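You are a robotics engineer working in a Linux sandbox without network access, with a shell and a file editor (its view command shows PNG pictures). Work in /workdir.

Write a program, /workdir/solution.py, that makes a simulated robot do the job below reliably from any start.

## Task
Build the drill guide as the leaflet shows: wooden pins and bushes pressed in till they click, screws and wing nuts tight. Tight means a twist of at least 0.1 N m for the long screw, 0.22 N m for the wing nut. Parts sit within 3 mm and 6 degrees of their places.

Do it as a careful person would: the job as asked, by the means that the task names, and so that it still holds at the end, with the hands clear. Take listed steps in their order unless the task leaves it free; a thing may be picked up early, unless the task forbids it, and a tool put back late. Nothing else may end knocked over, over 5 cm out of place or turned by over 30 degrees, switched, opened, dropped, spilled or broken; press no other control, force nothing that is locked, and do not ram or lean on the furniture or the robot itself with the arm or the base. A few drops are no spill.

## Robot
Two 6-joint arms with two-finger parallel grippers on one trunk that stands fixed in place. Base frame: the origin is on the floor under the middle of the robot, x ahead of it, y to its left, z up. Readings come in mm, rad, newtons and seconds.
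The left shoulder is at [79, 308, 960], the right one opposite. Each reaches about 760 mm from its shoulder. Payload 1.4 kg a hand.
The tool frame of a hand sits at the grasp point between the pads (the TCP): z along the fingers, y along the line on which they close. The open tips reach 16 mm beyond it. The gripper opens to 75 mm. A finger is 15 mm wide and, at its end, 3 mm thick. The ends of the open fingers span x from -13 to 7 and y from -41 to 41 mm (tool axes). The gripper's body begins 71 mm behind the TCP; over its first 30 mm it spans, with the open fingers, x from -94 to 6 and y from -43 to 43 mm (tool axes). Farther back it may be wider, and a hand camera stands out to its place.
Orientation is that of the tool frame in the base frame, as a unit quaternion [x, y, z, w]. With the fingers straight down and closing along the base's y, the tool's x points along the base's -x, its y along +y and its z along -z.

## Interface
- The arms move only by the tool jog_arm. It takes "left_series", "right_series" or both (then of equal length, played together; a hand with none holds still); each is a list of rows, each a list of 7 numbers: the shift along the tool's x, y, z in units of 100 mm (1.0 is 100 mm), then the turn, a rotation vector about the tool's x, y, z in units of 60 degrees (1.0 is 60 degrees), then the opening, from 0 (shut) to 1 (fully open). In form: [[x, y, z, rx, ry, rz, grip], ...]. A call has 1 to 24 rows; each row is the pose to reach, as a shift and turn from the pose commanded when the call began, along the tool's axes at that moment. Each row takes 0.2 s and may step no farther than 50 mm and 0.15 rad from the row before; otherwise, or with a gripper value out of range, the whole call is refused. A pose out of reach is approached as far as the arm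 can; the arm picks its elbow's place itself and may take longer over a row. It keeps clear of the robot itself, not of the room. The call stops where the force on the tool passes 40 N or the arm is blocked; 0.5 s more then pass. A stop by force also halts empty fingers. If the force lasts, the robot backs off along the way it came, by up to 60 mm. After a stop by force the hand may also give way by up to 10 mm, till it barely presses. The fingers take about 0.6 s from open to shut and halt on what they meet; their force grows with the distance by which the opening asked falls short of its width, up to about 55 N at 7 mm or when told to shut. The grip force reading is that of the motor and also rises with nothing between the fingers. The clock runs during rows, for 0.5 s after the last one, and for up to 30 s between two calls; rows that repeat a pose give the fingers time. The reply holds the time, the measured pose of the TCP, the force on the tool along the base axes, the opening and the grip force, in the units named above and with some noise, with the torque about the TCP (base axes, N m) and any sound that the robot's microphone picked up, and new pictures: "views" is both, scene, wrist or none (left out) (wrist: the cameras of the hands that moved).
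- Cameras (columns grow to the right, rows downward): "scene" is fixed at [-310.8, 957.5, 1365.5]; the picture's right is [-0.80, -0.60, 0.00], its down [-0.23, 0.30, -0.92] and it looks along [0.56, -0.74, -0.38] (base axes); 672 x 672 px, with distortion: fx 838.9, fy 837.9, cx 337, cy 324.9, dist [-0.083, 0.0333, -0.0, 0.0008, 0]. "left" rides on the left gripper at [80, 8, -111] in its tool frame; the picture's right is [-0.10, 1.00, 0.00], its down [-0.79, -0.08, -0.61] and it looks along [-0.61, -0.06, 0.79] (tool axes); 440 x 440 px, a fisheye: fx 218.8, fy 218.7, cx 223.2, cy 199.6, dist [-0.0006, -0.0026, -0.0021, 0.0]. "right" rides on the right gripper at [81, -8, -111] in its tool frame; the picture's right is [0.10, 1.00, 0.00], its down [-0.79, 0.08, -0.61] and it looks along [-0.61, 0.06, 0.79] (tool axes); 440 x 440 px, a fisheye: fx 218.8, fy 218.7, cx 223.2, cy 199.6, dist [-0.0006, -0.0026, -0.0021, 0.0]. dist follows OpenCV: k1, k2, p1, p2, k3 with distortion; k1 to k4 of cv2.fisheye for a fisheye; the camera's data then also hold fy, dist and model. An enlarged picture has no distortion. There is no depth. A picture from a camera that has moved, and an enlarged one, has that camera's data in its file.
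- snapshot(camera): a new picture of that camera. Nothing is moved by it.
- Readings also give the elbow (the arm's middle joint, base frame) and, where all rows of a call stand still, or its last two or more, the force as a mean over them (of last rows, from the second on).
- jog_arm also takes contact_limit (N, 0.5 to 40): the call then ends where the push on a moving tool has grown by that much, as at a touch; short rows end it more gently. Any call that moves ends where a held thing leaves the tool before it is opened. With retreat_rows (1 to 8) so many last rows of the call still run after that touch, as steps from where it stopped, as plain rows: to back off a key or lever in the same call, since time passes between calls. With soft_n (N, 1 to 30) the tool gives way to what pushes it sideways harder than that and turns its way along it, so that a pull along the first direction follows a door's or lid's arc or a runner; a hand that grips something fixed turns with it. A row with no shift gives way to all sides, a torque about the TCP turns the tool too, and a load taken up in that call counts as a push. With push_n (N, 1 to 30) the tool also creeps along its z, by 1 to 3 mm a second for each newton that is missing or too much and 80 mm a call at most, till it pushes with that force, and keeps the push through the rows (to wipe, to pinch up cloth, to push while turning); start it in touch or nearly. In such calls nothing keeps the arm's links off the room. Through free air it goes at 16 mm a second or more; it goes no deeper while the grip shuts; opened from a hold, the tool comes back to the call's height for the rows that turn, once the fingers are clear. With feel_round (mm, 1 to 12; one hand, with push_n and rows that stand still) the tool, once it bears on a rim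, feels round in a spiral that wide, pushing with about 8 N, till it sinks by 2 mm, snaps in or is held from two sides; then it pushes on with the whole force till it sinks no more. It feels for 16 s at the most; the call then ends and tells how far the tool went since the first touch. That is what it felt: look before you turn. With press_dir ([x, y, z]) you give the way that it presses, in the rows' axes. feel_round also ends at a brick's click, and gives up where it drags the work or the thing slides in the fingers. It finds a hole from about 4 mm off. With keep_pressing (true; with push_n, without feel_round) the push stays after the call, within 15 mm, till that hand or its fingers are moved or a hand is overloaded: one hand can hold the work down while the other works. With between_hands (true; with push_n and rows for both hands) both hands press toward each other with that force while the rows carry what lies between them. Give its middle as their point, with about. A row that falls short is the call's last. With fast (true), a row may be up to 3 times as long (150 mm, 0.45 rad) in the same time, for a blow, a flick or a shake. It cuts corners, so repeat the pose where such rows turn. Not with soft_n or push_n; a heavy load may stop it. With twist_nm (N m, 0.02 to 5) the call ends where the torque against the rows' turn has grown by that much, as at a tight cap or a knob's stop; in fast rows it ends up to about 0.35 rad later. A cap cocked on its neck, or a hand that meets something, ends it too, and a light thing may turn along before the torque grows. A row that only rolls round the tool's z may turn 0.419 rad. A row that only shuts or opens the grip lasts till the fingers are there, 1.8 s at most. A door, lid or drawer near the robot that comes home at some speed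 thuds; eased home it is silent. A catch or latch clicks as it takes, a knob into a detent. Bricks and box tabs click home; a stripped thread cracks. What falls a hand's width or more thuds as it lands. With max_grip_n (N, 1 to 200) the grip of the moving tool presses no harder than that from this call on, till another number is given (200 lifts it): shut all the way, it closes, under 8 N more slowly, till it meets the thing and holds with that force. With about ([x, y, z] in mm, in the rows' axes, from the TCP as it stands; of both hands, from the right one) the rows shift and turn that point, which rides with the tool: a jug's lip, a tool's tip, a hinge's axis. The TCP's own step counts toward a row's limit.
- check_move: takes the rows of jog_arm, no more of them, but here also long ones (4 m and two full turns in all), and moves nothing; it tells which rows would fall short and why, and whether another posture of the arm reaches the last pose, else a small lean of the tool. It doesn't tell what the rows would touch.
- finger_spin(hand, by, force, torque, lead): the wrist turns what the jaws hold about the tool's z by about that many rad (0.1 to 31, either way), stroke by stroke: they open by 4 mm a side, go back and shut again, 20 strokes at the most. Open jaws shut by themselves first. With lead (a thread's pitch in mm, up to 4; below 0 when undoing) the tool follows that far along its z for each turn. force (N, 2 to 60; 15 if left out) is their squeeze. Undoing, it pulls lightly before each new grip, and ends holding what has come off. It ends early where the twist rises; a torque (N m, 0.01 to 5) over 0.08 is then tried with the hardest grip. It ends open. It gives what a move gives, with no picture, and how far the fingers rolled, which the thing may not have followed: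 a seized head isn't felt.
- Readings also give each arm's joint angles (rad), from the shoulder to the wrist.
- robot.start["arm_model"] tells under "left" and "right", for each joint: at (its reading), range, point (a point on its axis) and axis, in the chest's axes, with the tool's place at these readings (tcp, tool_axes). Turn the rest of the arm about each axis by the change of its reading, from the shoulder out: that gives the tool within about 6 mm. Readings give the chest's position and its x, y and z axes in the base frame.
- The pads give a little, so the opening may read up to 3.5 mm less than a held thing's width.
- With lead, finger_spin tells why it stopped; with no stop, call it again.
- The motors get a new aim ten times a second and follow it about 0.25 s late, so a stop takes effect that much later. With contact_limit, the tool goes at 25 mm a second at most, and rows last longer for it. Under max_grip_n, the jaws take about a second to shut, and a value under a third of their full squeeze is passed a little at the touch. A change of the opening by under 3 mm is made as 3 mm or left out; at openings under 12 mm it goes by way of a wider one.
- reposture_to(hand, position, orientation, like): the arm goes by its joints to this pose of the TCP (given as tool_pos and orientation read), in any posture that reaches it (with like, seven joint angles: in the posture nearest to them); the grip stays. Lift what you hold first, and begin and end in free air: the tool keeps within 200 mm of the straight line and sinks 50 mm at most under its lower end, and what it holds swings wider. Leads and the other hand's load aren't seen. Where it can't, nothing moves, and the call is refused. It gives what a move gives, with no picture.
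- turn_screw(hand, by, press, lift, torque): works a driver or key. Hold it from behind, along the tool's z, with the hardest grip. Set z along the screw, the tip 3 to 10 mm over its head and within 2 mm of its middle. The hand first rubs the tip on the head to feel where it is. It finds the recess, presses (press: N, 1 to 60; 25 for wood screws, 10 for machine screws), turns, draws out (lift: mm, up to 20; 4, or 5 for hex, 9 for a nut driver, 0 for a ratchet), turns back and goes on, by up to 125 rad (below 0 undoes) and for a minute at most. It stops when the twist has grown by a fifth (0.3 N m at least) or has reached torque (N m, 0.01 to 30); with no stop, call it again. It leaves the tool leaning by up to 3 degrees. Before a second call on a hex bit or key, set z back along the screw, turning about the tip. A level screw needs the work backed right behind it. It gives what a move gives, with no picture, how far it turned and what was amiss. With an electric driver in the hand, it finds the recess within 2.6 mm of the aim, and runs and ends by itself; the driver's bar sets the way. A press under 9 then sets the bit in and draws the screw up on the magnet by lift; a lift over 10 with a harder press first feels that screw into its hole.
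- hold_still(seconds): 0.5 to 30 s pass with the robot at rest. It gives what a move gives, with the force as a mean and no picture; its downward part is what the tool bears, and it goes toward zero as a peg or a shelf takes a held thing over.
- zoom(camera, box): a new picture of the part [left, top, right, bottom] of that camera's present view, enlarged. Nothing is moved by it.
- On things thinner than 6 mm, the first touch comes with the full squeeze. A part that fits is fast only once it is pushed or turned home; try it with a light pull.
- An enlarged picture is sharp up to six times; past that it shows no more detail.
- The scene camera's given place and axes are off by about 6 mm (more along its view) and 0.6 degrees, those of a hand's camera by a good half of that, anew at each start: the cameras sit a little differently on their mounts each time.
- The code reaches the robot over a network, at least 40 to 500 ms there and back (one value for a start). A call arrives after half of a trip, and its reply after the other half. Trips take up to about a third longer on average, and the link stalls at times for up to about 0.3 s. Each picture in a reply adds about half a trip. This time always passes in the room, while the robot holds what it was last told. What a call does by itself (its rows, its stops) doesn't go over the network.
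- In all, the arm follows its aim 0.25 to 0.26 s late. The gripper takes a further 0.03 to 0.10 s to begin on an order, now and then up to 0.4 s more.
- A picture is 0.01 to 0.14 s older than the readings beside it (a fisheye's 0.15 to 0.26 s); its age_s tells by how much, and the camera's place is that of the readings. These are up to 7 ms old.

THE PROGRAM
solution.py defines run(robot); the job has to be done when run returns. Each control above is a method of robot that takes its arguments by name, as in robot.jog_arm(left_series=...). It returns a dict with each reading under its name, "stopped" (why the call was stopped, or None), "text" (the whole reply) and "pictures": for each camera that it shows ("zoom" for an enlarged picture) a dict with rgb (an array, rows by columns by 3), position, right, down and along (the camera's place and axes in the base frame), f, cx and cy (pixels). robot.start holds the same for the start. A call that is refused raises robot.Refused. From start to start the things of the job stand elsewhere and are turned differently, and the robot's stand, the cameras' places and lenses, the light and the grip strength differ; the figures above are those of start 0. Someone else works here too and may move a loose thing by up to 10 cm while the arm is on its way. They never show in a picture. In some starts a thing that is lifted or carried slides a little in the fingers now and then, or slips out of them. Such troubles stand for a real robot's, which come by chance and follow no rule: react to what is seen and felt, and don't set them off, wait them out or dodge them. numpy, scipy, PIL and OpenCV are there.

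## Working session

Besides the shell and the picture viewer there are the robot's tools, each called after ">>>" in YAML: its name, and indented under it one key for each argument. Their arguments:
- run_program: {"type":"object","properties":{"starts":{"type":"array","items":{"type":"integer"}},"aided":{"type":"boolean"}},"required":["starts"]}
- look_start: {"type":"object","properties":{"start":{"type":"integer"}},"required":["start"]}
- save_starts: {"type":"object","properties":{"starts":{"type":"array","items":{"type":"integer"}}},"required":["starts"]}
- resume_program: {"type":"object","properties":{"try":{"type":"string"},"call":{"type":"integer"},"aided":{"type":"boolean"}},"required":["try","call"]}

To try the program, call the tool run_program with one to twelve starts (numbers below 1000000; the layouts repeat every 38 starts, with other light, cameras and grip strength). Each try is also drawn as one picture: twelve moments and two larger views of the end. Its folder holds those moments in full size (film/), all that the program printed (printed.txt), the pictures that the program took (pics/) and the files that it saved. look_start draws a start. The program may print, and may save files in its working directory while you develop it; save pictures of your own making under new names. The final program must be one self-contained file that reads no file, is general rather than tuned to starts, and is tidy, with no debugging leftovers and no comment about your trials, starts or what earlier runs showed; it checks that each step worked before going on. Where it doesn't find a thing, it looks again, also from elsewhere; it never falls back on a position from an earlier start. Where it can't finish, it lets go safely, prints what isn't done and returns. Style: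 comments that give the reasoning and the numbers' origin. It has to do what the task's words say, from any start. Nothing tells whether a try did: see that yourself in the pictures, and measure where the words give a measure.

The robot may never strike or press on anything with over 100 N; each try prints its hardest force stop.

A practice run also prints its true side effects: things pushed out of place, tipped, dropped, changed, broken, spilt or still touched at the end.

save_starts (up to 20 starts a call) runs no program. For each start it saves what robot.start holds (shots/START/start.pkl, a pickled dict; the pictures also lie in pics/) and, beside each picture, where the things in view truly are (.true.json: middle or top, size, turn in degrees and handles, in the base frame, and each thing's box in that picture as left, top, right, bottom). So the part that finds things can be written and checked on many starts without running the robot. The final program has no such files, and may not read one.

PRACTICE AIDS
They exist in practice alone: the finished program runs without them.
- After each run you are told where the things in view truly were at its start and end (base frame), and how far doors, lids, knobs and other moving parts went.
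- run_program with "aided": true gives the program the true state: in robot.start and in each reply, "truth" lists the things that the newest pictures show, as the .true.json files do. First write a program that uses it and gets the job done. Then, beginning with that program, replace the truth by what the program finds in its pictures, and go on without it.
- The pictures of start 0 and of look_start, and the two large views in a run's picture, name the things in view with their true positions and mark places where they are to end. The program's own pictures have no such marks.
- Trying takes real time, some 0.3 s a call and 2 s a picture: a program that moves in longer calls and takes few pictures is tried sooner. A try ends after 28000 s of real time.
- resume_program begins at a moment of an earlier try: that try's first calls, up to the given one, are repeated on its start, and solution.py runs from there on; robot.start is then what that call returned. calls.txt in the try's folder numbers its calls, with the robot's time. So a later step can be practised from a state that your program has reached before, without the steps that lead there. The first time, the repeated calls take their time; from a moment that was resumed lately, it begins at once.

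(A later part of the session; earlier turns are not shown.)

>>> run_program:
  starts: [0,1,2,4,5,6,7,13,14,17,18,19]
  aided: true

```text
start 0: the program ran to its end; ended at 128 s after 87 calls; force stops 0; side effects: none; picture: runs/014_start0/film.png
truly, at the start (base frame, mm): guide fence middle [455.0, -112.0, 752.0], turned -90.0 degrees; bush plate middle [385.0, -112.0, 748.0], turned -90.0 degrees; stop block middle [357.0, -311.0, 752.0], turned -12.0 degrees; wide washer middle [475.0, -362.0, 753.0], turned -90.0 degrees; stop block middle [573.0, -484.0, 752.0], turned -83.0 degrees; wide washer middle [475.0, -422.0, 753.0], turned -90.0 degrees; index pin middle [348.0, 77.0, 762.0], turned 179.0 degrees; blue drill bush middle [454.0, 331.0, 752.0], turned -91.0 degrees; red drill bush middle [500.0, 321.0, 752.0], turned 64.0 degrees; blue drill bush middle [352.0, 36.0, 752.0], turned -68.0 degrees; red drill bush middle [598.0, 149.0, 752.0], turned 95.0 degrees; blue drill bush middle [599.0, 211.0, 752.0], turned -165.0 degrees; red drill bush middle [368.0, 247.0, 752.0], turned -107.0 degrees; blue drill bush middle [341.0, 180.0, 752.0], turned -114.0 degrees; locating pin middle [525.0, 288.0, 764.0], turned -90.0 degrees; long screw middle [329.0, 219.0, 744.0], turned 108.0 degrees
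truly, at the end (base frame, mm): guide fence middle [455.0, -112.0, 752.0], turned -90.0 degrees; bush plate middle [385.0, -112.0, 748.0], turned -90.0 degrees; stop block middle [357.0, -311.0, 752.0], turned -12.0 degrees; wide washer middle [475.0, -362.0, 753.0], turned -90.0 degrees; stop block middle [573.0, -484.0, 752.0], turned -83.0 degrees; wide washer middle [475.0, -422.0, 753.0], turned -90.0 degrees; index pin middle [348.0, 77.0, 762.0], turned 179.0 degrees; blue drill bush middle [454.0, 331.0, 752.0], turned -91.0 degrees; red drill bush middle [500.0, 321.0, 752.0], turned 64.0 degrees; blue drill bush middle [352.0, 36.0, 752.0], turned -68.0 degrees; red drill bush middle [598.0, 149.0, 752.0], turned 95.0 degrees; blue drill bush middle [599.0, 211.0, 752.0], turned -165.0 degrees; red drill bush middle [368.0, 247.0, 752.0], turned -107.0 degrees; blue drill bush middle [341.0, 180.0, 752.0], turned -114.0 degrees; locating pin middle [525.0, 288.0, 764.0], turned -90.0 degrees; long screw middle [329.0, 219.0, 744.0], turned 108.0 degrees

start 1: the program ran to its end; ended at 125 s after 87 calls; force stops 0; side effects: none; picture: runs/014_start1/film.png
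truly, at the start (base frame, mm): guide fence middle [355.0, -112.0, 752.0], turned -90.0 degrees; bush plate middle [285.0, -112.0, 748.0], turned -90.0 degrees; stop block middle [263.0, -304.0, 752.0], turned 74.0 degrees; wide washer middle [375.0, -362.0, 753.0], turned -90.0 degrees; stop block middle [256.0, -367.0, 752.0], turned 109.0 degrees; wide washer middle [375.0, -422.0, 753.0], turned -90.0 degrees; index pin middle [286.0, 70.0, 762.0], turned 119.0 degrees; blue drill bush middle [235.0, 220.0, 752.0], turned -147.0 degrees; red drill bush middle [265.0, 158.0, 752.0], turned 107.0 degrees; blue drill bush middle [332.0, 207.0, 753.0], turned -84.0 degrees; red drill bush middle [465.0, 236.0, 752.0], turned 31.0 degrees; blue drill bush middle [237.0, 305.0, 752.0], turned 131.0 degrees; red drill bush middle [379.0, 158.0, 752.0], turned 106.0 degrees; blue drill bush middle [230.0, 162.0, 752.0], turned 78.0 degrees; locating pin middle [425.0, 288.0, 764.0], turned -90.0 degrees; long screw middle [260.0, 34.0, 746.0], turned -19.0 degrees
truly, at the end (base frame, mm): guide fence middle [355.0, -112.0, 752.0], turned -90.0 degrees; bush plate middle [285.0, -112.0, 748.0], turned -90.0 degrees; stop block middle [263.0, -304.0, 752.0], turned 74.0 degrees; wide washer middle [375.0, -362.0, 753.0], turned -90.0 degrees; stop block middle [256.0, -367.0, 752.0], turned 109.0 degrees; wide washer middle [375.0, -422.0, 753.0], turned -90.0 degrees; index pin middle [286.0, 70.0, 762.0], turned 119.0 degrees; blue drill bush middle [235.0, 220.0, 752.0], turned -147.0 degrees; red drill bush middle [265.0, 158.0, 752.0], turned 107.0 degrees; blue drill bush middle [332.0, 207.0, 753.0], turned -84.0 degrees; red drill bush middle [465.0, 236.0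, 752.0], turned 31.0 degrees; blue drill bush middle [237.0, 305.0, 752.0], turned 131.0 degrees; red drill bush middle [379.0, 158.0, 752.0], turned 106.0 degrees; blue drill bush middle [230.0, 162.0, 752.0], turned 78.0 degrees; locating pin middle [425.0, 288.0, 764.0], turned -90.0 degrees; long screw middle [260.0, 34.0, 746.0], turned -19.0 degrees

start 2: the program ran to its end; ended at 116 s after 86 calls; force stops 0; side effects: none; picture: runs/014_start2/film.png
truly, at the start (base frame, mm): guide fence middle [555.0, -162.0, 752.0], turned -90.0 degrees; bush plate middle [485.0, -162.0, 748.0], turned -90.0 degrees; stop block middle [541.0, -546.0, 752.0], turned -94.0 degrees; wide washer middle [575.0, -412.0, 753.0], turned -90.0 degrees; stop block middle [523.0, -387.0, 752.0], turned -165.0 degrees; wide washer middle [575.0, -472.0, 753.0], turned -90.0 degrees; index pin middle [452.0, 80.0, 762.0], turned -33.0 degrees; blue drill bush middle [583.0, 125.0, 753.0], turned 86.0 degrees; red drill bush middle [518.0, 22.0, 752.0], turned 177.0 degrees; blue drill bush middle [539.0, 60.0, 752.0], turned 95.0 degrees; red drill bush middle [430.0, 234.0, 752.0], turned 130.0 degrees; blue drill bush middle [661.0, 329.0, 738.0], turned -72.0 degrees; red drill bush middle [430.0, -13.0, 752.0], turned 45.0 degrees; blue drill bush middle [449.0, 37.0, 752.0], turned -139.0 degrees; locating pin middle [625.0, 238.0, 764.0], turned -90.0 degrees; long screw middle [469.0, 255.0, 746.0], turned 15.0 degrees
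truly, at the end (base frame, mm): guide fence middle [555.0, -162.0, 752.0], turned -90.0 degrees; bush plate middle [485.0, -162.0, 748.0], turned -90.0 degrees; stop block middle [541.0, -546.0, 752.0], turned -94.0 degrees; wide washer middle [575.0, -412.0, 753.0], turned -90.0 degrees; stop block middle [523.0, -387.0, 752.0], turned -165.0 degrees; wide washer middle [575.0, -472.0, 753.0], turned -90.0 degrees; index pin middle [452.0, 80.0, 762.0], turned -33.0 degrees; blue drill bush middle [583.0, 125.0, 753.0], turned 86.0 degrees; red drill bush middle [518.0, 22.0, 752.0], turned 177.0 degrees; blue drill bush middle [539.0, 60.0, 752.0], turned 95.0 degrees; red drill bush middle [430.0, 234.0, 752.0], turned 130.0 degrees; blue drill bush middle [661.0, 329.0, 738.0], turned -72.0 degrees; red drill bush middle [430.0, -13.0, 752.0], turned 45.0 degrees; blue drill bush middle [449.0, 37.0, 752.0], turned -139.0 degrees; locating pin middle [625.0, 238.0, 764.0], turned -90.0 degrees; long screw middle [469.0, 255.0, 746.0], turned 15.0 degrees

start 4: the program ran to its end; ended at 119 s after 87 calls; force stops 0; side effects: none; picture: runs/014_start4/film.png
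truly, at the start (base frame, mm): guide fence middle [355.0, -62.0, 752.0], turned -90.0 degrees; bush plate middle [290.0, -39.0, 748.0], turned 87.0 degrees; stop block middle [307.0, -391.0, 752.0], turned -55.0 degrees; wide washer middle [375.0, -312.0, 753.0], turned -90.0 degrees; stop block middle [407.0, -480.0, 752.0], turned 116.0 degrees; wide washer middle [375.0, -372.0, 753.0], turned -90.0 degrees; index pin middle [368.0, 383.0, 762.0], turned 88.0 degrees; blue drill bush middle [440.0, 383.0, 752.0], turned -49.0 degrees; red drill bush middle [464.0, 157.0, 752.0], turned 36.0 degrees; blue drill bush middle [258.0, 126.0, 752.0], turned -31.0 degrees; red drill bush middle [487.0, 235.0, 752.0], turned -156.0 degrees; blue drill bush middle [253.0, 183.0, 752.0], turned 10.0 degrees; red drill bush middle [297.0, 375.0, 752.0], turned 128.0 degrees; blue drill bush middle [261.0, 261.0, 752.0], turned -64.0 degrees; locating pin middle [425.0, 338.0, 764.0], turned -90.0 degrees; long screw middle [306.0, 101.0, 746.0], turned -28.0 degrees
truly, at the end (base frame, mm): guide fence middle [355.0, -62.0, 752.0], turned -90.0 degrees; bush plate middle [290.0, -39.0, 748.0], turned 87.0 degrees; stop block middle [307.0, -391.0, 752.0], turned -55.0 degrees; wide washer middle [375.0, -312.0, 753.0], turned -90.0 degrees; stop block middle [407.0, -480.0, 752.0], turned 116.0 degrees; wide washer middle [375.0, -372.0, 753.0], turned -90.0 degrees; index pin middle [368.0, 383.0, 762.0], turned 88.0 degrees; blue drill bush middle [440.0, 383.0, 752.0], turned -49.0 degrees; red drill bush middle [464.0, 157.0, 752.0], turned 36.0 degrees; blue drill bush middle [258.0, 126.0, 752.0], turned -31.0 degrees; red drill bush middle [487.0, 235.0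, 752.0], turned -156.0 degrees; blue drill bush middle [253.0, 183.0, 752.0], turned 10.0 degrees; red drill bush middle [297.0, 375.0, 752.0], turned 128.0 degrees; blue drill bush middle [261.0, 261.0, 752.0], turned -64.0 degrees; locating pin middle [425.0, 338.0, 764.0], turned -90.0 degrees; long screw middle [306.0, 101.0, 746.0], turned -28.0 degrees

start 5: the program ran to its end; ended at 118 s after 87 calls; force stops 0; side effects: none; picture: runs/014_start5/film.png
truly, at the start (base frame, mm): guide fence middle [455.0, -12.0, 752.0], turned -90.0 degrees; bush plate middle [362.0, -96.0, 748.0], turned -88.0 degrees; stop block middle [367.0, -295.0, 752.0], turned 148.0 degrees; wide washer middle [475.0, -262.0, 753.0], turned -90.0 degrees; stop block middle [410.0, -371.0, 752.0], turned 136.0 degrees; wide washer middle [475.0, -322.0, 753.0], turned -90.0 degrees; index pin middle [383.0, 57.0, 762.0], turned 120.0 degrees; blue drill bush middle [433.0, 383.0, 753.0], turned -90.0 degrees; red drill bush middle [559.0, 265.0, 752.0], turned -53.0 degrees; blue drill bush middle [391.0, 124.0, 752.0], turned 58.0 degrees; red drill bush middle [341.0, 250.0, 752.0], turned -69.0 degrees; blue drill bush middle [343.0, 382.0, 752.0], turned -141.0 degrees; red drill bush middle [443.0, 474.0, 740.0], turned -59.0 degrees; blue drill bush middle [333.0, 160.0, 752.0], turned -135.0 degrees; locating pin middle [525.0, 388.0, 764.0], turned -90.0 degrees; long screw middle [589.0, 357.0, 746.0], turned 101.0 degrees
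truly, at the end (base frame, mm): guide fence middle [455.0, -12.0, 752.0], turned -90.0 degrees; bush plate middle [362.0, -96.0, 748.0], turned -88.0 degrees; stop block middle [367.0, -295.0, 752.0], turned 148.0 degrees; wide washer middle [475.0, -262.0, 753.0], turned -90.0 degrees; stop block middle [410.0, -371.0, 752.0], turned 136.0 degrees; wide washer middle [475.0, -322.0, 753.0], turned -90.0 degrees; index pin middle [383.0, 57.0, 762.0], turned 120.0 degrees; blue drill bush middle [433.0, 383.0, 753.0], turned -90.0 degrees; red drill bush middle [559.0, 265.0, 752.0], turned -53.0 degrees; blue drill bush middle [391.0, 124.0, 752.0], turned 58.0 degrees; red drill bush middle [341.0, 250.0, 752.0], turned -69.0 degrees; blue drill bush middle [343.0, 382.0, 752.0], turned -141.0 degrees; red drill bush middle [443.0, 474.0, 740.0], turned -59.0 degrees; blue drill bush middle [333.0, 160.0, 752.0], turned -135.0 degrees; locating pin middle [525.0, 388.0, 764.0], turned -90.0 degrees; long screw middle [589.0, 357.0, 746.0], turned 101.0 degrees

start 6: the program ran to its end; ended at 136 s after 87 calls; force stops 0; side effects: none; picture: runs/014_start6/film.png
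truly, at the start (base frame, mm): guide fence middle [371.0, -139.0, 752.0], turned 92.0 degrees; bush plate middle [255.0, -93.0, 748.0], turned -90.0 degrees; stop block middle [262.0, -534.0, 752.0], turned 56.0 degrees; wide washer middle [375.0, -362.0, 753.0], turned -90.0 degrees; stop block middle [438.0, -378.0, 752.0], turned 41.0 degrees; wide washer middle [375.0, -422.0, 753.0], turned -90.0 degrees; index pin middle [263.0, 214.0, 750.0], turned 92.0 degrees; blue drill bush middle [343.0, 330.0, 752.0], turned 123.0 degrees; red drill bush middle [231.0, 347.0, 741.0], turned -75.0 degrees; blue drill bush middle [364.0, 140.0, 752.0], turned 17.0 degrees; red drill bush middle [322.0, 114.0, 752.0], turned -156.0 degrees; blue drill bush middle [248.0, 175.0, 752.0], turned 89.0 degrees; red drill bush middle [243.0, 292.0, 752.0], turned -33.0 degrees; blue drill bush middle [481.0, 136.0, 752.0], turned -47.0 degrees; locating pin middle [425.0, 288.0, 764.0], turned -90.0 degrees; long screw middle [496.0, 326.0, 746.0], turned 87.0 degrees
truly, at the end (base frame, mm): guide fence middle [371.0, -139.0, 752.0], turned 92.0 degrees; bush plate middle [255.0, -93.0, 748.0], turned -90.0 degrees; stop block middle [262.0, -534.0, 752.0], turned 56.0 degrees; wide washer middle [375.0, -362.0, 753.0], turned -90.0 degrees; stop block middle [438.0, -378.0, 752.0], turned 41.0 degrees; wide washer middle [375.0, -422.0, 753.0], turned -90.0 degrees; index pin middle [263.0, 214.0, 750.0], turned 92.0 degrees; blue drill bush middle [343.0, 330.0, 752.0], turned 123.0 degrees; red drill bush middle [231.0, 347.0, 741.0], turned -75.0 degrees; blue drill bush middle [364.0, 140.0, 752.0], turned 17.0 degrees; red drill bush middle [322.0, 114.0, 752.0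], turned -156.0 degrees; blue drill bush middle [248.0, 175.0, 752.0], turned 89.0 degrees; red drill bush middle [243.0, 292.0, 752.0], turned -33.0 degrees; blue drill bush middle [481.0, 136.0, 752.0], turned -47.0 degrees; locating pin middle [425.0, 288.0, 764.0], turned -90.0 degrees; long screw middle [496.0, 326.0, 746.0], turned 87.0 degrees

start 7: the program ran to its end; ended at 129 s after 87 calls; force stops 0; side effects: none; picture: runs/014_start7/film.png
truly, at the start (base frame, mm): guide fence middle [455.0, -162.0, 752.0], turned -90.0 degrees; bush plate middle [373.0, -232.0, 748.0], turned -77.0 degrees; stop block middle [524.0, -549.0, 752.0], turned -130.0 degrees; wide washer middle [475.0, -412.0, 753.0], turned -90.0 degrees; stop block middle [398.0, -577.0, 752.0], turned 132.0 degrees; wide washer middle [475.0, -472.0, 753.0], turned -90.0 degrees; index pin middle [493.0, 150.0, 762.0], turned -107.0 degrees; blue drill bush middle [374.0, 154.0, 752.0], turned 89.0 degrees; red drill bush middle [414.0, -29.0, 752.0], turned 25.0 degrees; blue drill bush middle [380.0, 17.0, 752.0], turned -76.0 degrees; red drill bush middle [331.0, 123.0, 752.0], turned -141.0 degrees; blue drill bush middle [416.0, 81.0, 752.0], turned 119.0 degrees; red drill bush middle [619.0, 47.0, 752.0], turned 179.0 degrees; blue drill bush middle [590.0, 179.0, 752.0], turned 130.0 degrees; locating pin middle [525.0, 238.0, 764.0], turned -90.0 degrees; long screw middle [385.0, 56.0, 746.0], turned 24.0 degrees
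truly, at the end (base frame, mm): guide fence middle [455.0, -162.0, 752.0], turned -90.0 degrees; bush plate middle [373.0, -232.0, 748.0], turned -77.0 degrees; stop block middle [524.0, -549.0, 752.0], turned -130.0 degrees; wide washer middle [475.0, -412.0, 753.0], turned -90.0 degrees; stop block middle [398.0, -577.0, 752.0], turned 132.0 degrees; wide washer middle [475.0, -472.0, 753.0], turned -90.0 degrees; index pin middle [493.0, 150.0, 762.0], turned -107.0 degrees; blue drill bush middle [374.0, 154.0, 752.0], turned 89.0 degrees; red drill bush middle [414.0, -29.0, 752.0], turned 25.0 degrees; blue drill bush middle [380.0, 17.0, 752.0], turned -76.0 degrees; red drill bush middle [331.0, 123.0, 752.0], turned -141.0 degrees; blue drill bush middle [416.0, 81.0, 752.0], turned 119.0 degrees; red drill bush middle [619.0, 47.0, 752.0], turned 179.0 degrees; blue drill bush middle [590.0, 179.0, 752.0], turned 130.0 degrees; locating pin middle [525.0, 238.0, 764.0], turned -90.0 degrees; long screw middle [385.0, 56.0, 746.0], turned 24.0 degrees

start 13: the program ran to its end; ended at 108 s after 85 calls; force stops 0; side effects: none; picture: runs/014_start13/film.png
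truly, at the start (base frame, mm): guide fence middle [555.0, -12.0, 752.0], turned -90.0 degrees; bush plate middle [485.0, -12.0, 748.0], turned -90.0 degrees; stop block middle [637.0, -374.0, 752.0], turned 11.0 degrees; wide washer middle [575.0, -262.0, 753.0], turned -90.0 degrees; stop block middle [506.0, -260.0, 752.0], turned -24.0 degrees; wide washer middle [575.0, -322.0, 753.0], turned -90.0 degrees; index pin middle [451.0, 301.0, 762.0], turned -125.0 degrees; blue drill bush middle [502.0, 430.0, 752.0], turned -27.0 degrees; red drill bush middle [484.0, 220.0, 752.0], turned 158.0 degrees; blue drill bush middle [432.0, 343.0, 752.0], turned 126.0 degrees; red drill bush middle [654.0, 382.0, 752.0], turned 76.0 degrees; blue drill bush middle [441.0, 154.0, 752.0], turned 117.0 degrees; red drill bush middle [550.0, 251.0, 752.0], turned 155.0 degrees; blue drill bush middle [533.0, 340.0, 753.0], turned -111.0 degrees; locating pin middle [625.0, 388.0, 764.0], turned -90.0 degrees; long screw middle [689.0, 347.0, 746.0], turned -20.0 degrees
truly, at the end (base frame, mm): guide fence middle [555.0, -12.0, 752.0], turned -90.0 degrees; bush plate middle [485.0, -12.0, 748.0], turned -90.0 degrees; stop block middle [637.0, -374.0, 752.0], turned 11.0 degrees; wide washer middle [575.0, -262.0, 753.0], turned -90.0 degrees; stop block middle [506.0, -260.0, 752.0], turned -24.0 degrees; wide washer middle [575.0, -322.0, 753.0], turned -90.0 degrees; index pin middle [451.0, 301.0, 762.0], turned -125.0 degrees; blue drill bush middle [502.0, 430.0, 752.0], turned -27.0 degrees; red drill bush middle [484.0, 220.0, 752.0], turned 158.0 degrees; blue drill bush middle [432.0, 343.0, 752.0], turned 126.0 degrees; red drill bush middle [654.0,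 382.0, 752.0], turned 76.0 degrees; blue drill bush middle [441.0, 154.0, 752.0], turned 117.0 degrees; red drill bush middle [550.0, 251.0, 752.0], turned 155.0 degrees; blue drill bush middle [533.0, 340.0, 753.0], turned -111.0 degrees; locating pin middle [625.0, 388.0, 764.0], turned -90.0 degrees; long screw middle [689.0, 347.0, 746.0], turned -20.0 degrees

start 14: the program ran to its end; ended at 115 s after 87 calls; force stops 0; side effects: none; picture: runs/014_start14/film.png
truly, at the start (base frame, mm): guide fence middle [505.0, -112.0, 752.0], turned -90.0 degrees; bush plate middle [435.0, -112.0, 748.0], turned -90.0 degrees; stop block middle [631.0, -414.0, 752.0], turned 116.0 degrees; wide washer middle [525.0, -362.0, 753.0], turned -90.0 degrees; stop block middle [417.0, -286.0, 752.0], turned -83.0 degrees; wide washer middle [525.0, -422.0, 753.0], turned -90.0 degrees; index pin middle [617.0, 325.0, 762.0], turned 160.0 degrees; blue drill bush middle [633.0, 232.0, 752.0], turned 67.0 degrees; red drill bush middle [418.0, 148.0, 752.0], turned -56.0 degrees; blue drill bush middle [397.0, 191.0, 752.0], turned -81.0 degrees; red drill bush middle [465.0, 98.0, 752.0], turned 79.0 degrees; blue drill bush middle [557.0, 374.0, 740.0], turned -34.0 degrees; red drill bush middle [416.0, 59.0, 752.0], turned 12.0 degrees; blue drill bush middle [414.0, 234.0, 752.0], turned -4.0 degrees; locating pin middle [575.0, 288.0, 764.0], turned -90.0 degrees; long screw middle [385.0, 25.0, 746.0], turned -167.0 degrees
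truly, at the end (base frame, mm): guide fence middle [505.0, -112.0, 752.0], turned -90.0 degrees; bush plate middle [435.0, -112.0, 748.0], turned -90.0 degrees; stop block middle [631.0, -414.0, 752.0], turned 116.0 degrees; wide washer middle [525.0, -362.0, 753.0], turned -90.0 degrees; stop block middle [417.0, -286.0, 752.0], turned -83.0 degrees; wide washer middle [525.0, -422.0, 753.0], turned -90.0 degrees; index pin middle [617.0, 325.0, 762.0], turned 160.0 degrees; blue drill bush middle [633.0, 232.0, 752.0], turned 67.0 degrees; red drill bush middle [418.0, 148.0, 752.0], turned -56.0 degrees; blue drill bush middle [397.0, 191.0, 752.0], turned -81.0 degrees; red drill bush middle [465.0, 98.0, 752.0], turned 79.0 degrees; blue drill bush middle [557.0, 374.0, 740.0], turned -34.0 degrees; red drill bush middle [416.0, 59.0, 752.0], turned 12.0 degrees; blue drill bush middle [414.0, 234.0, 752.0], turned -4.0 degrees; locating pin middle [575.0, 288.0, 764.0], turned -90.0 degrees; long screw middle [385.0, 25.0, 746.0], turned -167.0 degrees

start 17: the program ran to its end; ended at 149 s after 88 calls; force stops 0; side effects: none; picture: runs/014_start17/film.png
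truly, at the start (base frame, mm): guide fence middle [405.0, -62.0, 752.0], turned -90.0 degrees; bush plate middle [335.0, -62.0, 748.0], turned -90.0 degrees; stop block middle [333.0, -276.0, 752.0], turned 18.0 degrees; wide washer middle [425.0, -312.0, 753.0], turned -90.0 degrees; stop block middle [331.0, -472.0, 752.0], turned -6.0 degrees; wide washer middle [425.0, -372.0, 753.0], turned -90.0 degrees; index pin middle [375.0, 308.0, 759.0], turned 18.0 degrees; blue drill bush middle [533.0, 176.0, 752.0], turned 79.0 degrees; red drill bush middle [357.0, 180.0, 752.0], turned 21.0 degrees; blue drill bush middle [375.0, 375.0, 752.0], turned 151.0 degrees; red drill bush middle [284.0, 202.0, 752.0], turned -23.0 degrees; blue drill bush middle [308.0, 319.0, 752.0], turned 53.0 degrees; red drill bush middle [439.0, 358.0, 752.0], turned -96.0 degrees; blue drill bush middle [323.0, 427.0, 740.0], turned -83.0 degrees; locating pin middle [475.0, 338.0, 764.0], turned -90.0 degrees; long screw middle [286.0, 272.0, 746.0], turned 14.0 degrees
truly, at the end (base frame, mm): guide fence middle [405.0, -62.0, 752.0], turned -90.0 degrees; bush plate middle [335.0, -62.0, 748.0], turned -90.0 degrees; stop block middle [333.0, -276.0, 752.0], turned 18.0 degrees; wide washer middle [425.0, -312.0, 753.0], turned -90.0 degrees; stop block middle [331.0, -472.0, 752.0], turned -6.0 degrees; wide washer middle [425.0, -372.0, 753.0], turned -90.0 degrees; index pin middle [375.0, 308.0, 759.0], turned 18.0 degrees; blue drill bush middle [533.0, 176.0, 752.0], turned 79.0 degrees; red drill bush middle [357.0, 180.0, 752.0], turned 21.0 degrees; blue drill bush middle [375.0, 375.0, 752.0], turned 151.0 degrees; red drill bush middle [284.0, 202.0, 752.0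], turned -23.0 degrees; blue drill bush middle [308.0, 319.0, 752.0], turned 53.0 degrees; red drill bush middle [439.0, 358.0, 752.0], turned -96.0 degrees; blue drill bush middle [323.0, 427.0, 740.0], turned -83.0 degrees; locating pin middle [475.0, 338.0, 764.0], turned -90.0 degrees; long screw middle [286.0, 272.0, 746.0], turned 14.0 degrees

start 18: the program ran to its end; ended at 153 s after 87 calls; force stops 0; side effects: none; picture: runs/014_start18/film.png
truly, at the start (base frame, mm): guide fence middle [505.0, -12.0, 752.0], turned -90.0 degrees; bush plate middle [420.0, 17.0, 748.0], turned -93.0 degrees; stop block middle [465.0, -232.0, 752.0], turned 98.0 degrees; wide washer middle [525.0, -262.0, 753.0], turned -90.0 degrees; stop block middle [470.0, -307.0, 752.0], turned -25.0 degrees; wide washer middle [525.0, -322.0, 753.0], turned -90.0 degrees; index pin middle [475.0, 279.0, 759.0], turned -166.0 degrees; blue drill bush middle [598.0, 447.0, 741.0], turned -19.0 degrees; red drill bush middle [396.0, 432.0, 752.0], turned -116.0 degrees; blue drill bush middle [390.0, 192.0, 752.0], turned 109.0 degrees; red drill bush middle [533.0, 400.0, 752.0], turned 163.0 degrees; blue drill bush middle [617.0, 221.0, 752.0], turned 34.0 degrees; red drill bush middle [498.0, 234.0, 752.0], turned -78.0 degrees; blue drill bush middle [399.0, 291.0, 752.0], turned -148.0 degrees; locating pin middle [575.0, 388.0, 764.0], turned -90.0 degrees; long screw middle [499.0, 450.0, 741.0], turned 55.0 degrees
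truly, at the end (base frame, mm): guide fence middle [505.0, -12.0, 752.0], turned -90.0 degrees; bush plate middle [420.0, 17.0, 748.0], turned -93.0 degrees; stop block middle [465.0, -232.0, 752.0], turned 98.0 degrees; wide washer middle [525.0, -262.0, 753.0], turned -90.0 degrees; stop block middle [470.0, -307.0, 752.0], turned -25.0 degrees; wide washer middle [525.0, -322.0, 753.0], turned -90.0 degrees; index pin middle [475.0, 279.0, 759.0], turned -166.0 degrees; blue drill bush middle [598.0, 447.0, 741.0], turned -19.0 degrees; red drill bush middle [396.0, 432.0, 752.0], turned -116.0 degrees; blue drill bush middle [390.0, 192.0, 752.0], turned 109.0 degrees; red drill bush middle [533.0, 400.0, 752.0], turned 163.0 degrees; blue drill bush middle [617.0, 221.0, 752.0], turned 34.0 degrees; red drill bush middle [498.0, 234.0, 752.0], turned -78.0 degrees; blue drill bush middle [399.0, 291.0, 752.0], turned -148.0 degrees; locating pin middle [575.0, 388.0, 764.0], turned -90.0 degrees; long screw middle [499.0, 450.0, 741.0], turned 55.0 degrees

start 19: the program ran to its end; ended at 134 s after 84 calls; force stops 0; side effects: none; picture: runs/014_start19/film.png
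truly, at the start (base frame, mm): guide fence middle [355.0, -12.0, 752.0], turned -90.0 degrees; bush plate middle [254.0, -203.0, 748.0], turned 88.0 degrees; stop block middle [405.0, -390.0, 752.0], turned 21.0 degrees; wide washer middle [375.0, -262.0, 753.0], turned -90.0 degrees; stop block middle [485.0, -408.0, 752.0], turned 44.0 degrees; wide washer middle [375.0, -322.0, 753.0], turned -90.0 degrees; index pin middle [284.0, 325.0, 762.0], turned 98.0 degrees; blue drill bush middle [432.0, 451.0, 740.0], turned 143.0 degrees; red drill bush middle [382.0, 213.0, 752.0], turned -47.0 degrees; blue drill bush middle [249.0, 138.0, 752.0], turned -104.0 degrees; red drill bush middle [240.0, 399.0, 752.0], turned -38.0 degrees; blue drill bush middle [344.0, 206.0, 752.0], turned 30.0 degrees; red drill bush middle [245.0, 184.0, 752.0], turned -117.0 degrees; blue drill bush middle [248.0, 335.0, 752.0], turned 6.0 degrees; locating pin middle [425.0, 388.0, 764.0], turned -90.0 degrees; long screw middle [236.0, 258.0, 746.0], turned 28.0 degrees
truly, at the end (base frame, mm): guide fence middle [355.0, -12.0, 752.0], turned -90.0 degrees; bush plate middle [254.0, -203.0, 748.0], turned 88.0 degrees; stop block middle [405.0, -390.0, 752.0], turned 21.0 degrees; wide washer middle [375.0, -262.0, 753.0], turned -90.0 degrees; stop block middle [485.0, -408.0, 752.0], turned 44.0 degrees; wide washer middle [375.0, -322.0, 753.0], turned -90.0 degrees; index pin middle [284.0, 325.0, 762.0], turned 98.0 degrees; blue drill bush middle [432.0, 451.0, 740.0], turned 143.0 degrees; red drill bush middle [382.0, 213.0, 752.0], turned -47.0 degrees; blue drill bush middle [249.0, 138.0, 752.0], turned -104.0 degrees; red drill bush middle [240.0, 399.0,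 752.0], turned -38.0 degrees; blue drill bush middle [344.0, 206.0, 752.0], turned 30.0 degrees; red drill bush middle [245.0, 184.0, 752.0], turned -117.0 degrees; blue drill bush middle [248.0, 335.0, 752.0], turned 6.0 degrees; locating pin middle [425.0, 388.0, 764.0], turned -90.0 degrees; long screw middle [236.0, 258.0, 746.0], turned 28.0 degrees
```

```bash
cd /workdir && ls && ls src dev runs | head -100 && cat build.py && wc -l src/*.py && cat src/10_geometry.py src/20_bench.py
```

```text
build.py
dev
montage.py
pics
runs
shots
solution.py
src
start0
dev:
__pycache__
cal1.py
cal2.py
dbg.py
hy1.py
kin.py
kin0.py
kin1.py
lib0.py
main.py
meas1.py
ortho1.py
rec.py
t1.py
t2.py
t_cal.py
t_nut.py

runs:
002_start1
003_start0
004_start0
005_start0
006_start2
006_start8
007_start1
008_start0
009_start0
009_start1
009_start10
010_start1
011_start7
012_start0
012_start1
013_start1
013_start13
014_start0
014_start1
014_start13
014_start14
014_start17
014_start18
014_start19
014_start2
014_start4
014_start5
014_start6
014_start7

src:
10_geometry.py
20_bench.py
30_arm.py
40_views.py
45_fit.py
50_cell.py
55_survey.py
60_parts.py
import glob,sys
src=''.join(open(f).read() for f in sorted(glob.glob('/workdir/src/[0-9]*.py')))
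open('/workdir/dev/main.py','w').write(src.rstrip()+'\n')
  177 src/10_geometry.py
   68 src/20_bench.py
  194 src/30_arm.py
  159 src/40_views.py
  144 src/45_fit.py
  133 src/50_cell.py
  193 src/55_survey.py
  137 src/60_parts.py
 1205 total
"""Builds the drill guide of the leaflet with two soft arms and their hand cameras."""
import copy
import itertools

import cv2
import numpy as np
from scipy.ndimage import map_coordinates
from scipy.optimize import least_squares
from scipy.spatial import ConvexHull
from scipy.spatial.transform import Rotation

# ======================================================================================
# Poses: 4 x 4 matrices in mm
# ======================================================================================

X, Y, Z = np.eye(3)


class Trouble(Exception):
    """A step did not work out; the text says what was seen or felt."""


def unit(v):
    return v / np.maximum(np.linalg.norm(v, axis=-1, keepdims=True), 1e-12)


def turn(vector):
    return cv2.Rodrigues(np.array(vector, float))[0]


def turn_vector(axes):
    return Rotation.from_matrix(axes[:3, :3]).as_rotvec()


def pose(position=(0, 0, 0), axes=np.eye(3)):
    T = np.eye(4)
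    T[:3, :3], T[:3, 3] = axes, position
    return T


def flat_pose(x, y, z, yaw=0.0):
    return pose((x, y, z), turn(Z * yaw))


def inverse(T):
    return pose(-T[:3, :3].T @ T[:3, 3], T[:3, :3].T)


def place(T, points):
    return np.asarray(points, float) @ T[:3, :3].T + T[:3, 3]


def shifted(T, shift):
    return pose(T[:3, 3] + shift, T[:3, :3])


def swung(T, centre, vector):
    """T turned by a rotation vector about a point."""
    R = turn(vector)
    return pose(centre + R @ (T[:3, 3] - centre), R @ T[:3, :3])


def blend(A, B, share):
    rotation = turn(turn_vector(A[:3, :3].T @ B[:3, :3]) * share)
    return pose(A[:3, 3] + share * (B[:3, 3] - A[:3, 3]), A[:3, :3] @ rotation)


def gap(A, B):
    """Distance in mm and angle in rad between two poses."""
    cosine = (np.trace(A[:3, :3].T @ B[:3, :3]) - 1) / 2
    return np.linalg.norm(A[:3, 3] - B[:3, 3]), np.arccos(np.clip(cosine, -1, 1))


def heading(v):
    return np.arctan2(v[1], v[0])


def hand_axes(yaw, lean):
    """Tool axes with the fingers down, leant away from the camera, then turned (degrees)."""
    return turn(Z * np.radians(yaw)) @ turn(-Y * np.radians(lean)) @ np.diag([-1.0, 1.0, -1.0])


# ======================================================================================
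# Solids: unions of convex pieces, with the edges that a camera would see
# ======================================================================================

def circle(radius, z, x=0.0, y=0.0, count=32):
    a = np.arange(count) * 2 * np.pi / count
    return np.c_[x + radius * np.cos(a), y + radius * np.sin(a), np.full(count, float(z))]


def lathe(*profile, x=0.0, y=0.0):
    """Corners of a turned piece, from (diameter, height) pairs."""
    return np.vstack([circle(diameter / 2, z, x, y) for diameter, z in profile])


def block(xs, ys, zs):
    return np.array(list(itertools.product(xs, ys, zs)), float)


def faces_of(corners):
    return np.unique(ConvexHull(corners).equations.round(6), axis=0)


def skin(corners, spacing):
    """Points spread over the surface of a convex piece."""
    points = []
    for a, b, c in corners[ConvexHull(corners).simplices]:
        count = int(np.ceil(max(np.linalg.norm([b - a, c - a, c - b], axis=1)) / (spacing / 2)))
        points += [a + (b - a) * i / count + (c - a) * j / count
                   for i in range(count + 1) for j in range(count + 1 - i)]
    points = np.vstack([corners, points])
    return np.vstack([corners, points[np.unique((points / spacing).round(), axis=0, return_index=True)[1]]])


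def screened(points, eye, pieces, slack=0.15):
    """Which points a convex piece (given by its faces) hides from the eye."""
    hidden = np.zeros(len(points), bool)
    for faces in pieces:
        start = points @ faces[:, :3].T + faces[:, 3] + slack
        rate = (eye - points) @ faces[:, :3].T
        crossing = -start / np.where(abs(rate) < 1e-9, 1e-9, rate)
        enter = np.where(rate < 0, crossing, 0).max(1, initial=0)
        leave = np.where(rate >= 0, crossing, 1).min(1, initial=1)
        hidden |= enter < leave
    return hidden


class Solid:
    """A shape. Holes are drawn on it as rings (x, y, z, diameter, +1 on top or -1 below)."""

    def __init__(self, pieces, rings=(), spacing=1.2):
        self.parts, self.corners = pieces, np.vstack(pieces)
        self.skin = np.vstack([skin(piece, 4 * spacing) for piece in pieces])
        self.pieces = [faces_of(piece) for piece in pieces]
        self.low, self.high = self.corners.min(0), self.corners.max(0)
        self.middle = (self.low + self.high) / 2
        self.radius = np.linalg.norm(self.corners - self.middle, axis=1).max()
        edges = []
        for piece in pieces:
            hull = ConvexHull(piece)
            for i, k in itertools.product(range(len(hull.simplices)), range(3)):
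                j = hull.neighbors[i, k]
                first, second = hull.equations[[i, j], :3]
                if i < j and first @ second < 0.9999:
                    a, b = piece[np.delete(hull.simplices[i], k)]
                    edges.append((a, b, first, second, first @ second < 0.8))
        for x, y, z, diameter, side in rings:
            rim = circle(diameter / 2, z, x, y, 20)
            edges += [(a, b, Z * side, Z * side, True) for a, b in zip(rim, np.roll(rim, 1, 0))]
        rows = []
        for a, b, first, second, sharp in edges:
            count = int(np.ceil(np.linalg.norm(b - a) / spacing))
            rows += [np.r_[a + (b - a) * (i + 0.5) / count, unit(b - a), first, second, sharp]
                     for i in range(count)]
        self.samples = np.array(rows)

    @staticmethod
    def joined(members):
        """Several (solid, pose) pairs as one shape to look for."""
        whole = copy.copy(SOLIDS["washer"])
        whole.pieces = [faces @ inverse(T) for solid, T in members for faces in solid.pieces]
        whole.samples = np.vstack([np.c_[place(T, solid.samples[:, :3]),
                                         (solid.samples[:, 3:12].reshape(-1, 3, 3) @ T[:3, :3].T).reshape(-1, 9),
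                                         solid.samples[:, 12]] for solid, T in members])
        return whole

    def edges(self, eye):
        """Points and directions on the outline and on the sharp edges that face the eye."""
        point, along, first, second = np.split(self.samples[:, :12], 4, axis=1)
        facing = [((eye - point) * normal).sum(1) > 0 for normal in (first, second)]
        seen = (facing[0] ^ facing[1]) | (facing[0] & (self.samples[:, 12] > 0))
        point, along = point[seen], along[seen]
        seen = ~screened(point, eye, self.pieces) if len(self.pieces) > 1 else slice(None)
        return point[seen], along[seen]


# ======================================================================================
# The bench and its parts, measured from pictures
# ======================================================================================
# All places are in the bench's frame, which is tied to the wooden racks that are fixed on
# the mat: x away from the robot, y to its left, z up from the floor. Where each arm stands
# in this frame is part of its calibration.

MAT = 742.0
TABLE = 730.0
MAT_X, MAT_Y = (320.0, 860.0), (-562.0, 338.0)

# Holes as (x, y, z, diameter), in the frame of what they are drilled in.
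RACK_HOLES = np.array([(405, 168 + 40 * i, 756, 13) for i in range(4)]
                      + [(460, 188 + 40 * i, 756, 13) for i in range(3)]
                      + [(525, 162, 758, 6), (525, 204, 758, 6)], float)
BOARD_HOLES = np.array([(40, y, 21, d) for y, d in ((-80, 6), (-48, 10), (48, 10), (80, 6))], float)
PLATE_HOLES = np.array([(-13, 32 * i, 12, 12.2) for i in range(-3, 4)]
                       + [(10, y, 12, d) for y, d in ((-80, 6.8), (-48, 10.6), (48, 10.6), (80, 6.8))]
                       + [(11, 0, 12, 8.6)], float)
FENCE_HOLES = np.array([(0, y, 20, d) for y, d in ((-80, 6.6), (-48, 10.6), (48, 10.6), (80, 6.6))], float)


def rings(holes):
    return [(*hole, 1) for hole in holes]


# Each part has its origin in the middle of its lowest face, and z pointing up as built in.
WING = ((6, 1), (11, 2.6), (19, 12.3), (19, 18), (12.8, 19), (6.4, 10))  # (radius, height)
BUSH = [lathe((10.8, 0), (12, 0.6), (12, 10)), lathe((18, 10), (18, 21))]
SOLIDS = {
    "board": Solid([block((-65, 65), (-180, 180), (3, 21))]
                   + [lathe((8, 21), (8, 49.2), (6.4, 50), y=y) for y in (-156, 156)], rings(BOARD_HOLES), 2.5),
    "fence": Solid([block((-15, 15), (-180, 180), (0, 20))], rings(FENCE_HOLES), 2.5),
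    "plate": Solid([block((-25, 25), (-114, 114), (0, 12))], rings(PLATE_HOLES), 2.5),
    "pin": Solid([lathe((7.5, 0), (10, 1.5), (10, 42.5), (7.5, 44))]),
    "screw": Solid([lathe((4.4, 0), (6, 0.8), (6, 38)), lathe((11, 38), (11, 41), (9, 42))]),
    "blue bush": Solid(BUSH, [(0, 0, 21, 5.7, 1), (0, 0, 0, 5.7, -1)]),
    "red bush": Solid(BUSH, [(0, 0, 21, 7.7, 1), (0, 0, 0, 7.7, -1)]),
    "stop block": Solid([block((-24.5, 24.5), (-18, 18), (0, 20))], [(0, 0, 20, 9.8, 1), (0, 0, 0, 9.8, -1)]),
    "washer": Solid([lathe((24, 0), (24, 2))], [(0, 0, 2, 8.4, 1)]),
    "wing nut": Solid([lathe((15, 0), (15, 10))]
                      + [np.array([(x, side * r, z) for r, z in WING for x in (-2, 2)]) for side in (-1, 1)],
                      [(0, 0, 10, 8, 1), (0, 0, 0, 8, -1)]),
    "index pin": Solid([lathe((6.4, 0), (8, 0.8), (8, 10)), lathe((12, 10), (12, 24)),
                        lathe((20, 24), (20, 37), (12, 41))]),
}

PIN_PLACES = [(525, 246, MAT), (525, 288, MAT)]
WASHER_PLACES = [(475, -362, 752), (475, -422, 752)]
SUPPORTS = [block((312, 1000), (-570, 1200), (690, TABLE)), block(MAT_X, MAT_Y, (TABLE, MAT))]
RACKS = [block((391, 419), (148, 308), (MAT, 756)), block((446, 474), (168, 288), (MAT, 756)),
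         block((511, 539), (100, 308), (MAT, 758))]
FURNITURE = RACKS + [
    *[lathe((14, MAT), (14, z), x=x, y=y) for x, y, z in WASHER_PLACES],  # the washers' pegs
    *[lathe((7, z), (7, z + 8), x=x, y=y) for x, y, z in WASHER_PLACES],
    block((625, 685), (118, 318), (MAT, 802)),  # the tool stand and its two drivers
    lathe((36, 802), (36, 895), x=655, y=178),
    block((628, 682), (232, 284), (802, 935)),
    np.vstack([block((665, 900), (-325, 100), (MAT,)), block((770, 900), (-325, 100), (1030,))]),  # the leaflet
    block((570, 657), (345, 452), (TABLE, 752)),  # the tray and the other kit behind it
    block((680, 900), (330, 480), (TABLE, 900)),
    block((-200, 1000), (-800, -595), (0, 1500)),  # the wall
]
RACK_SHAPES = Solid(RACKS, spacing=10)
BENCH = Solid(RACKS + [block(MAT_X, MAT_Y, (TABLE, MAT))] + [lathe((24, z), (24, z + 2), x=x, y=y) for x, y, z in WASHER_PLACES],
              rings(RACK_HOLES), 4)
```

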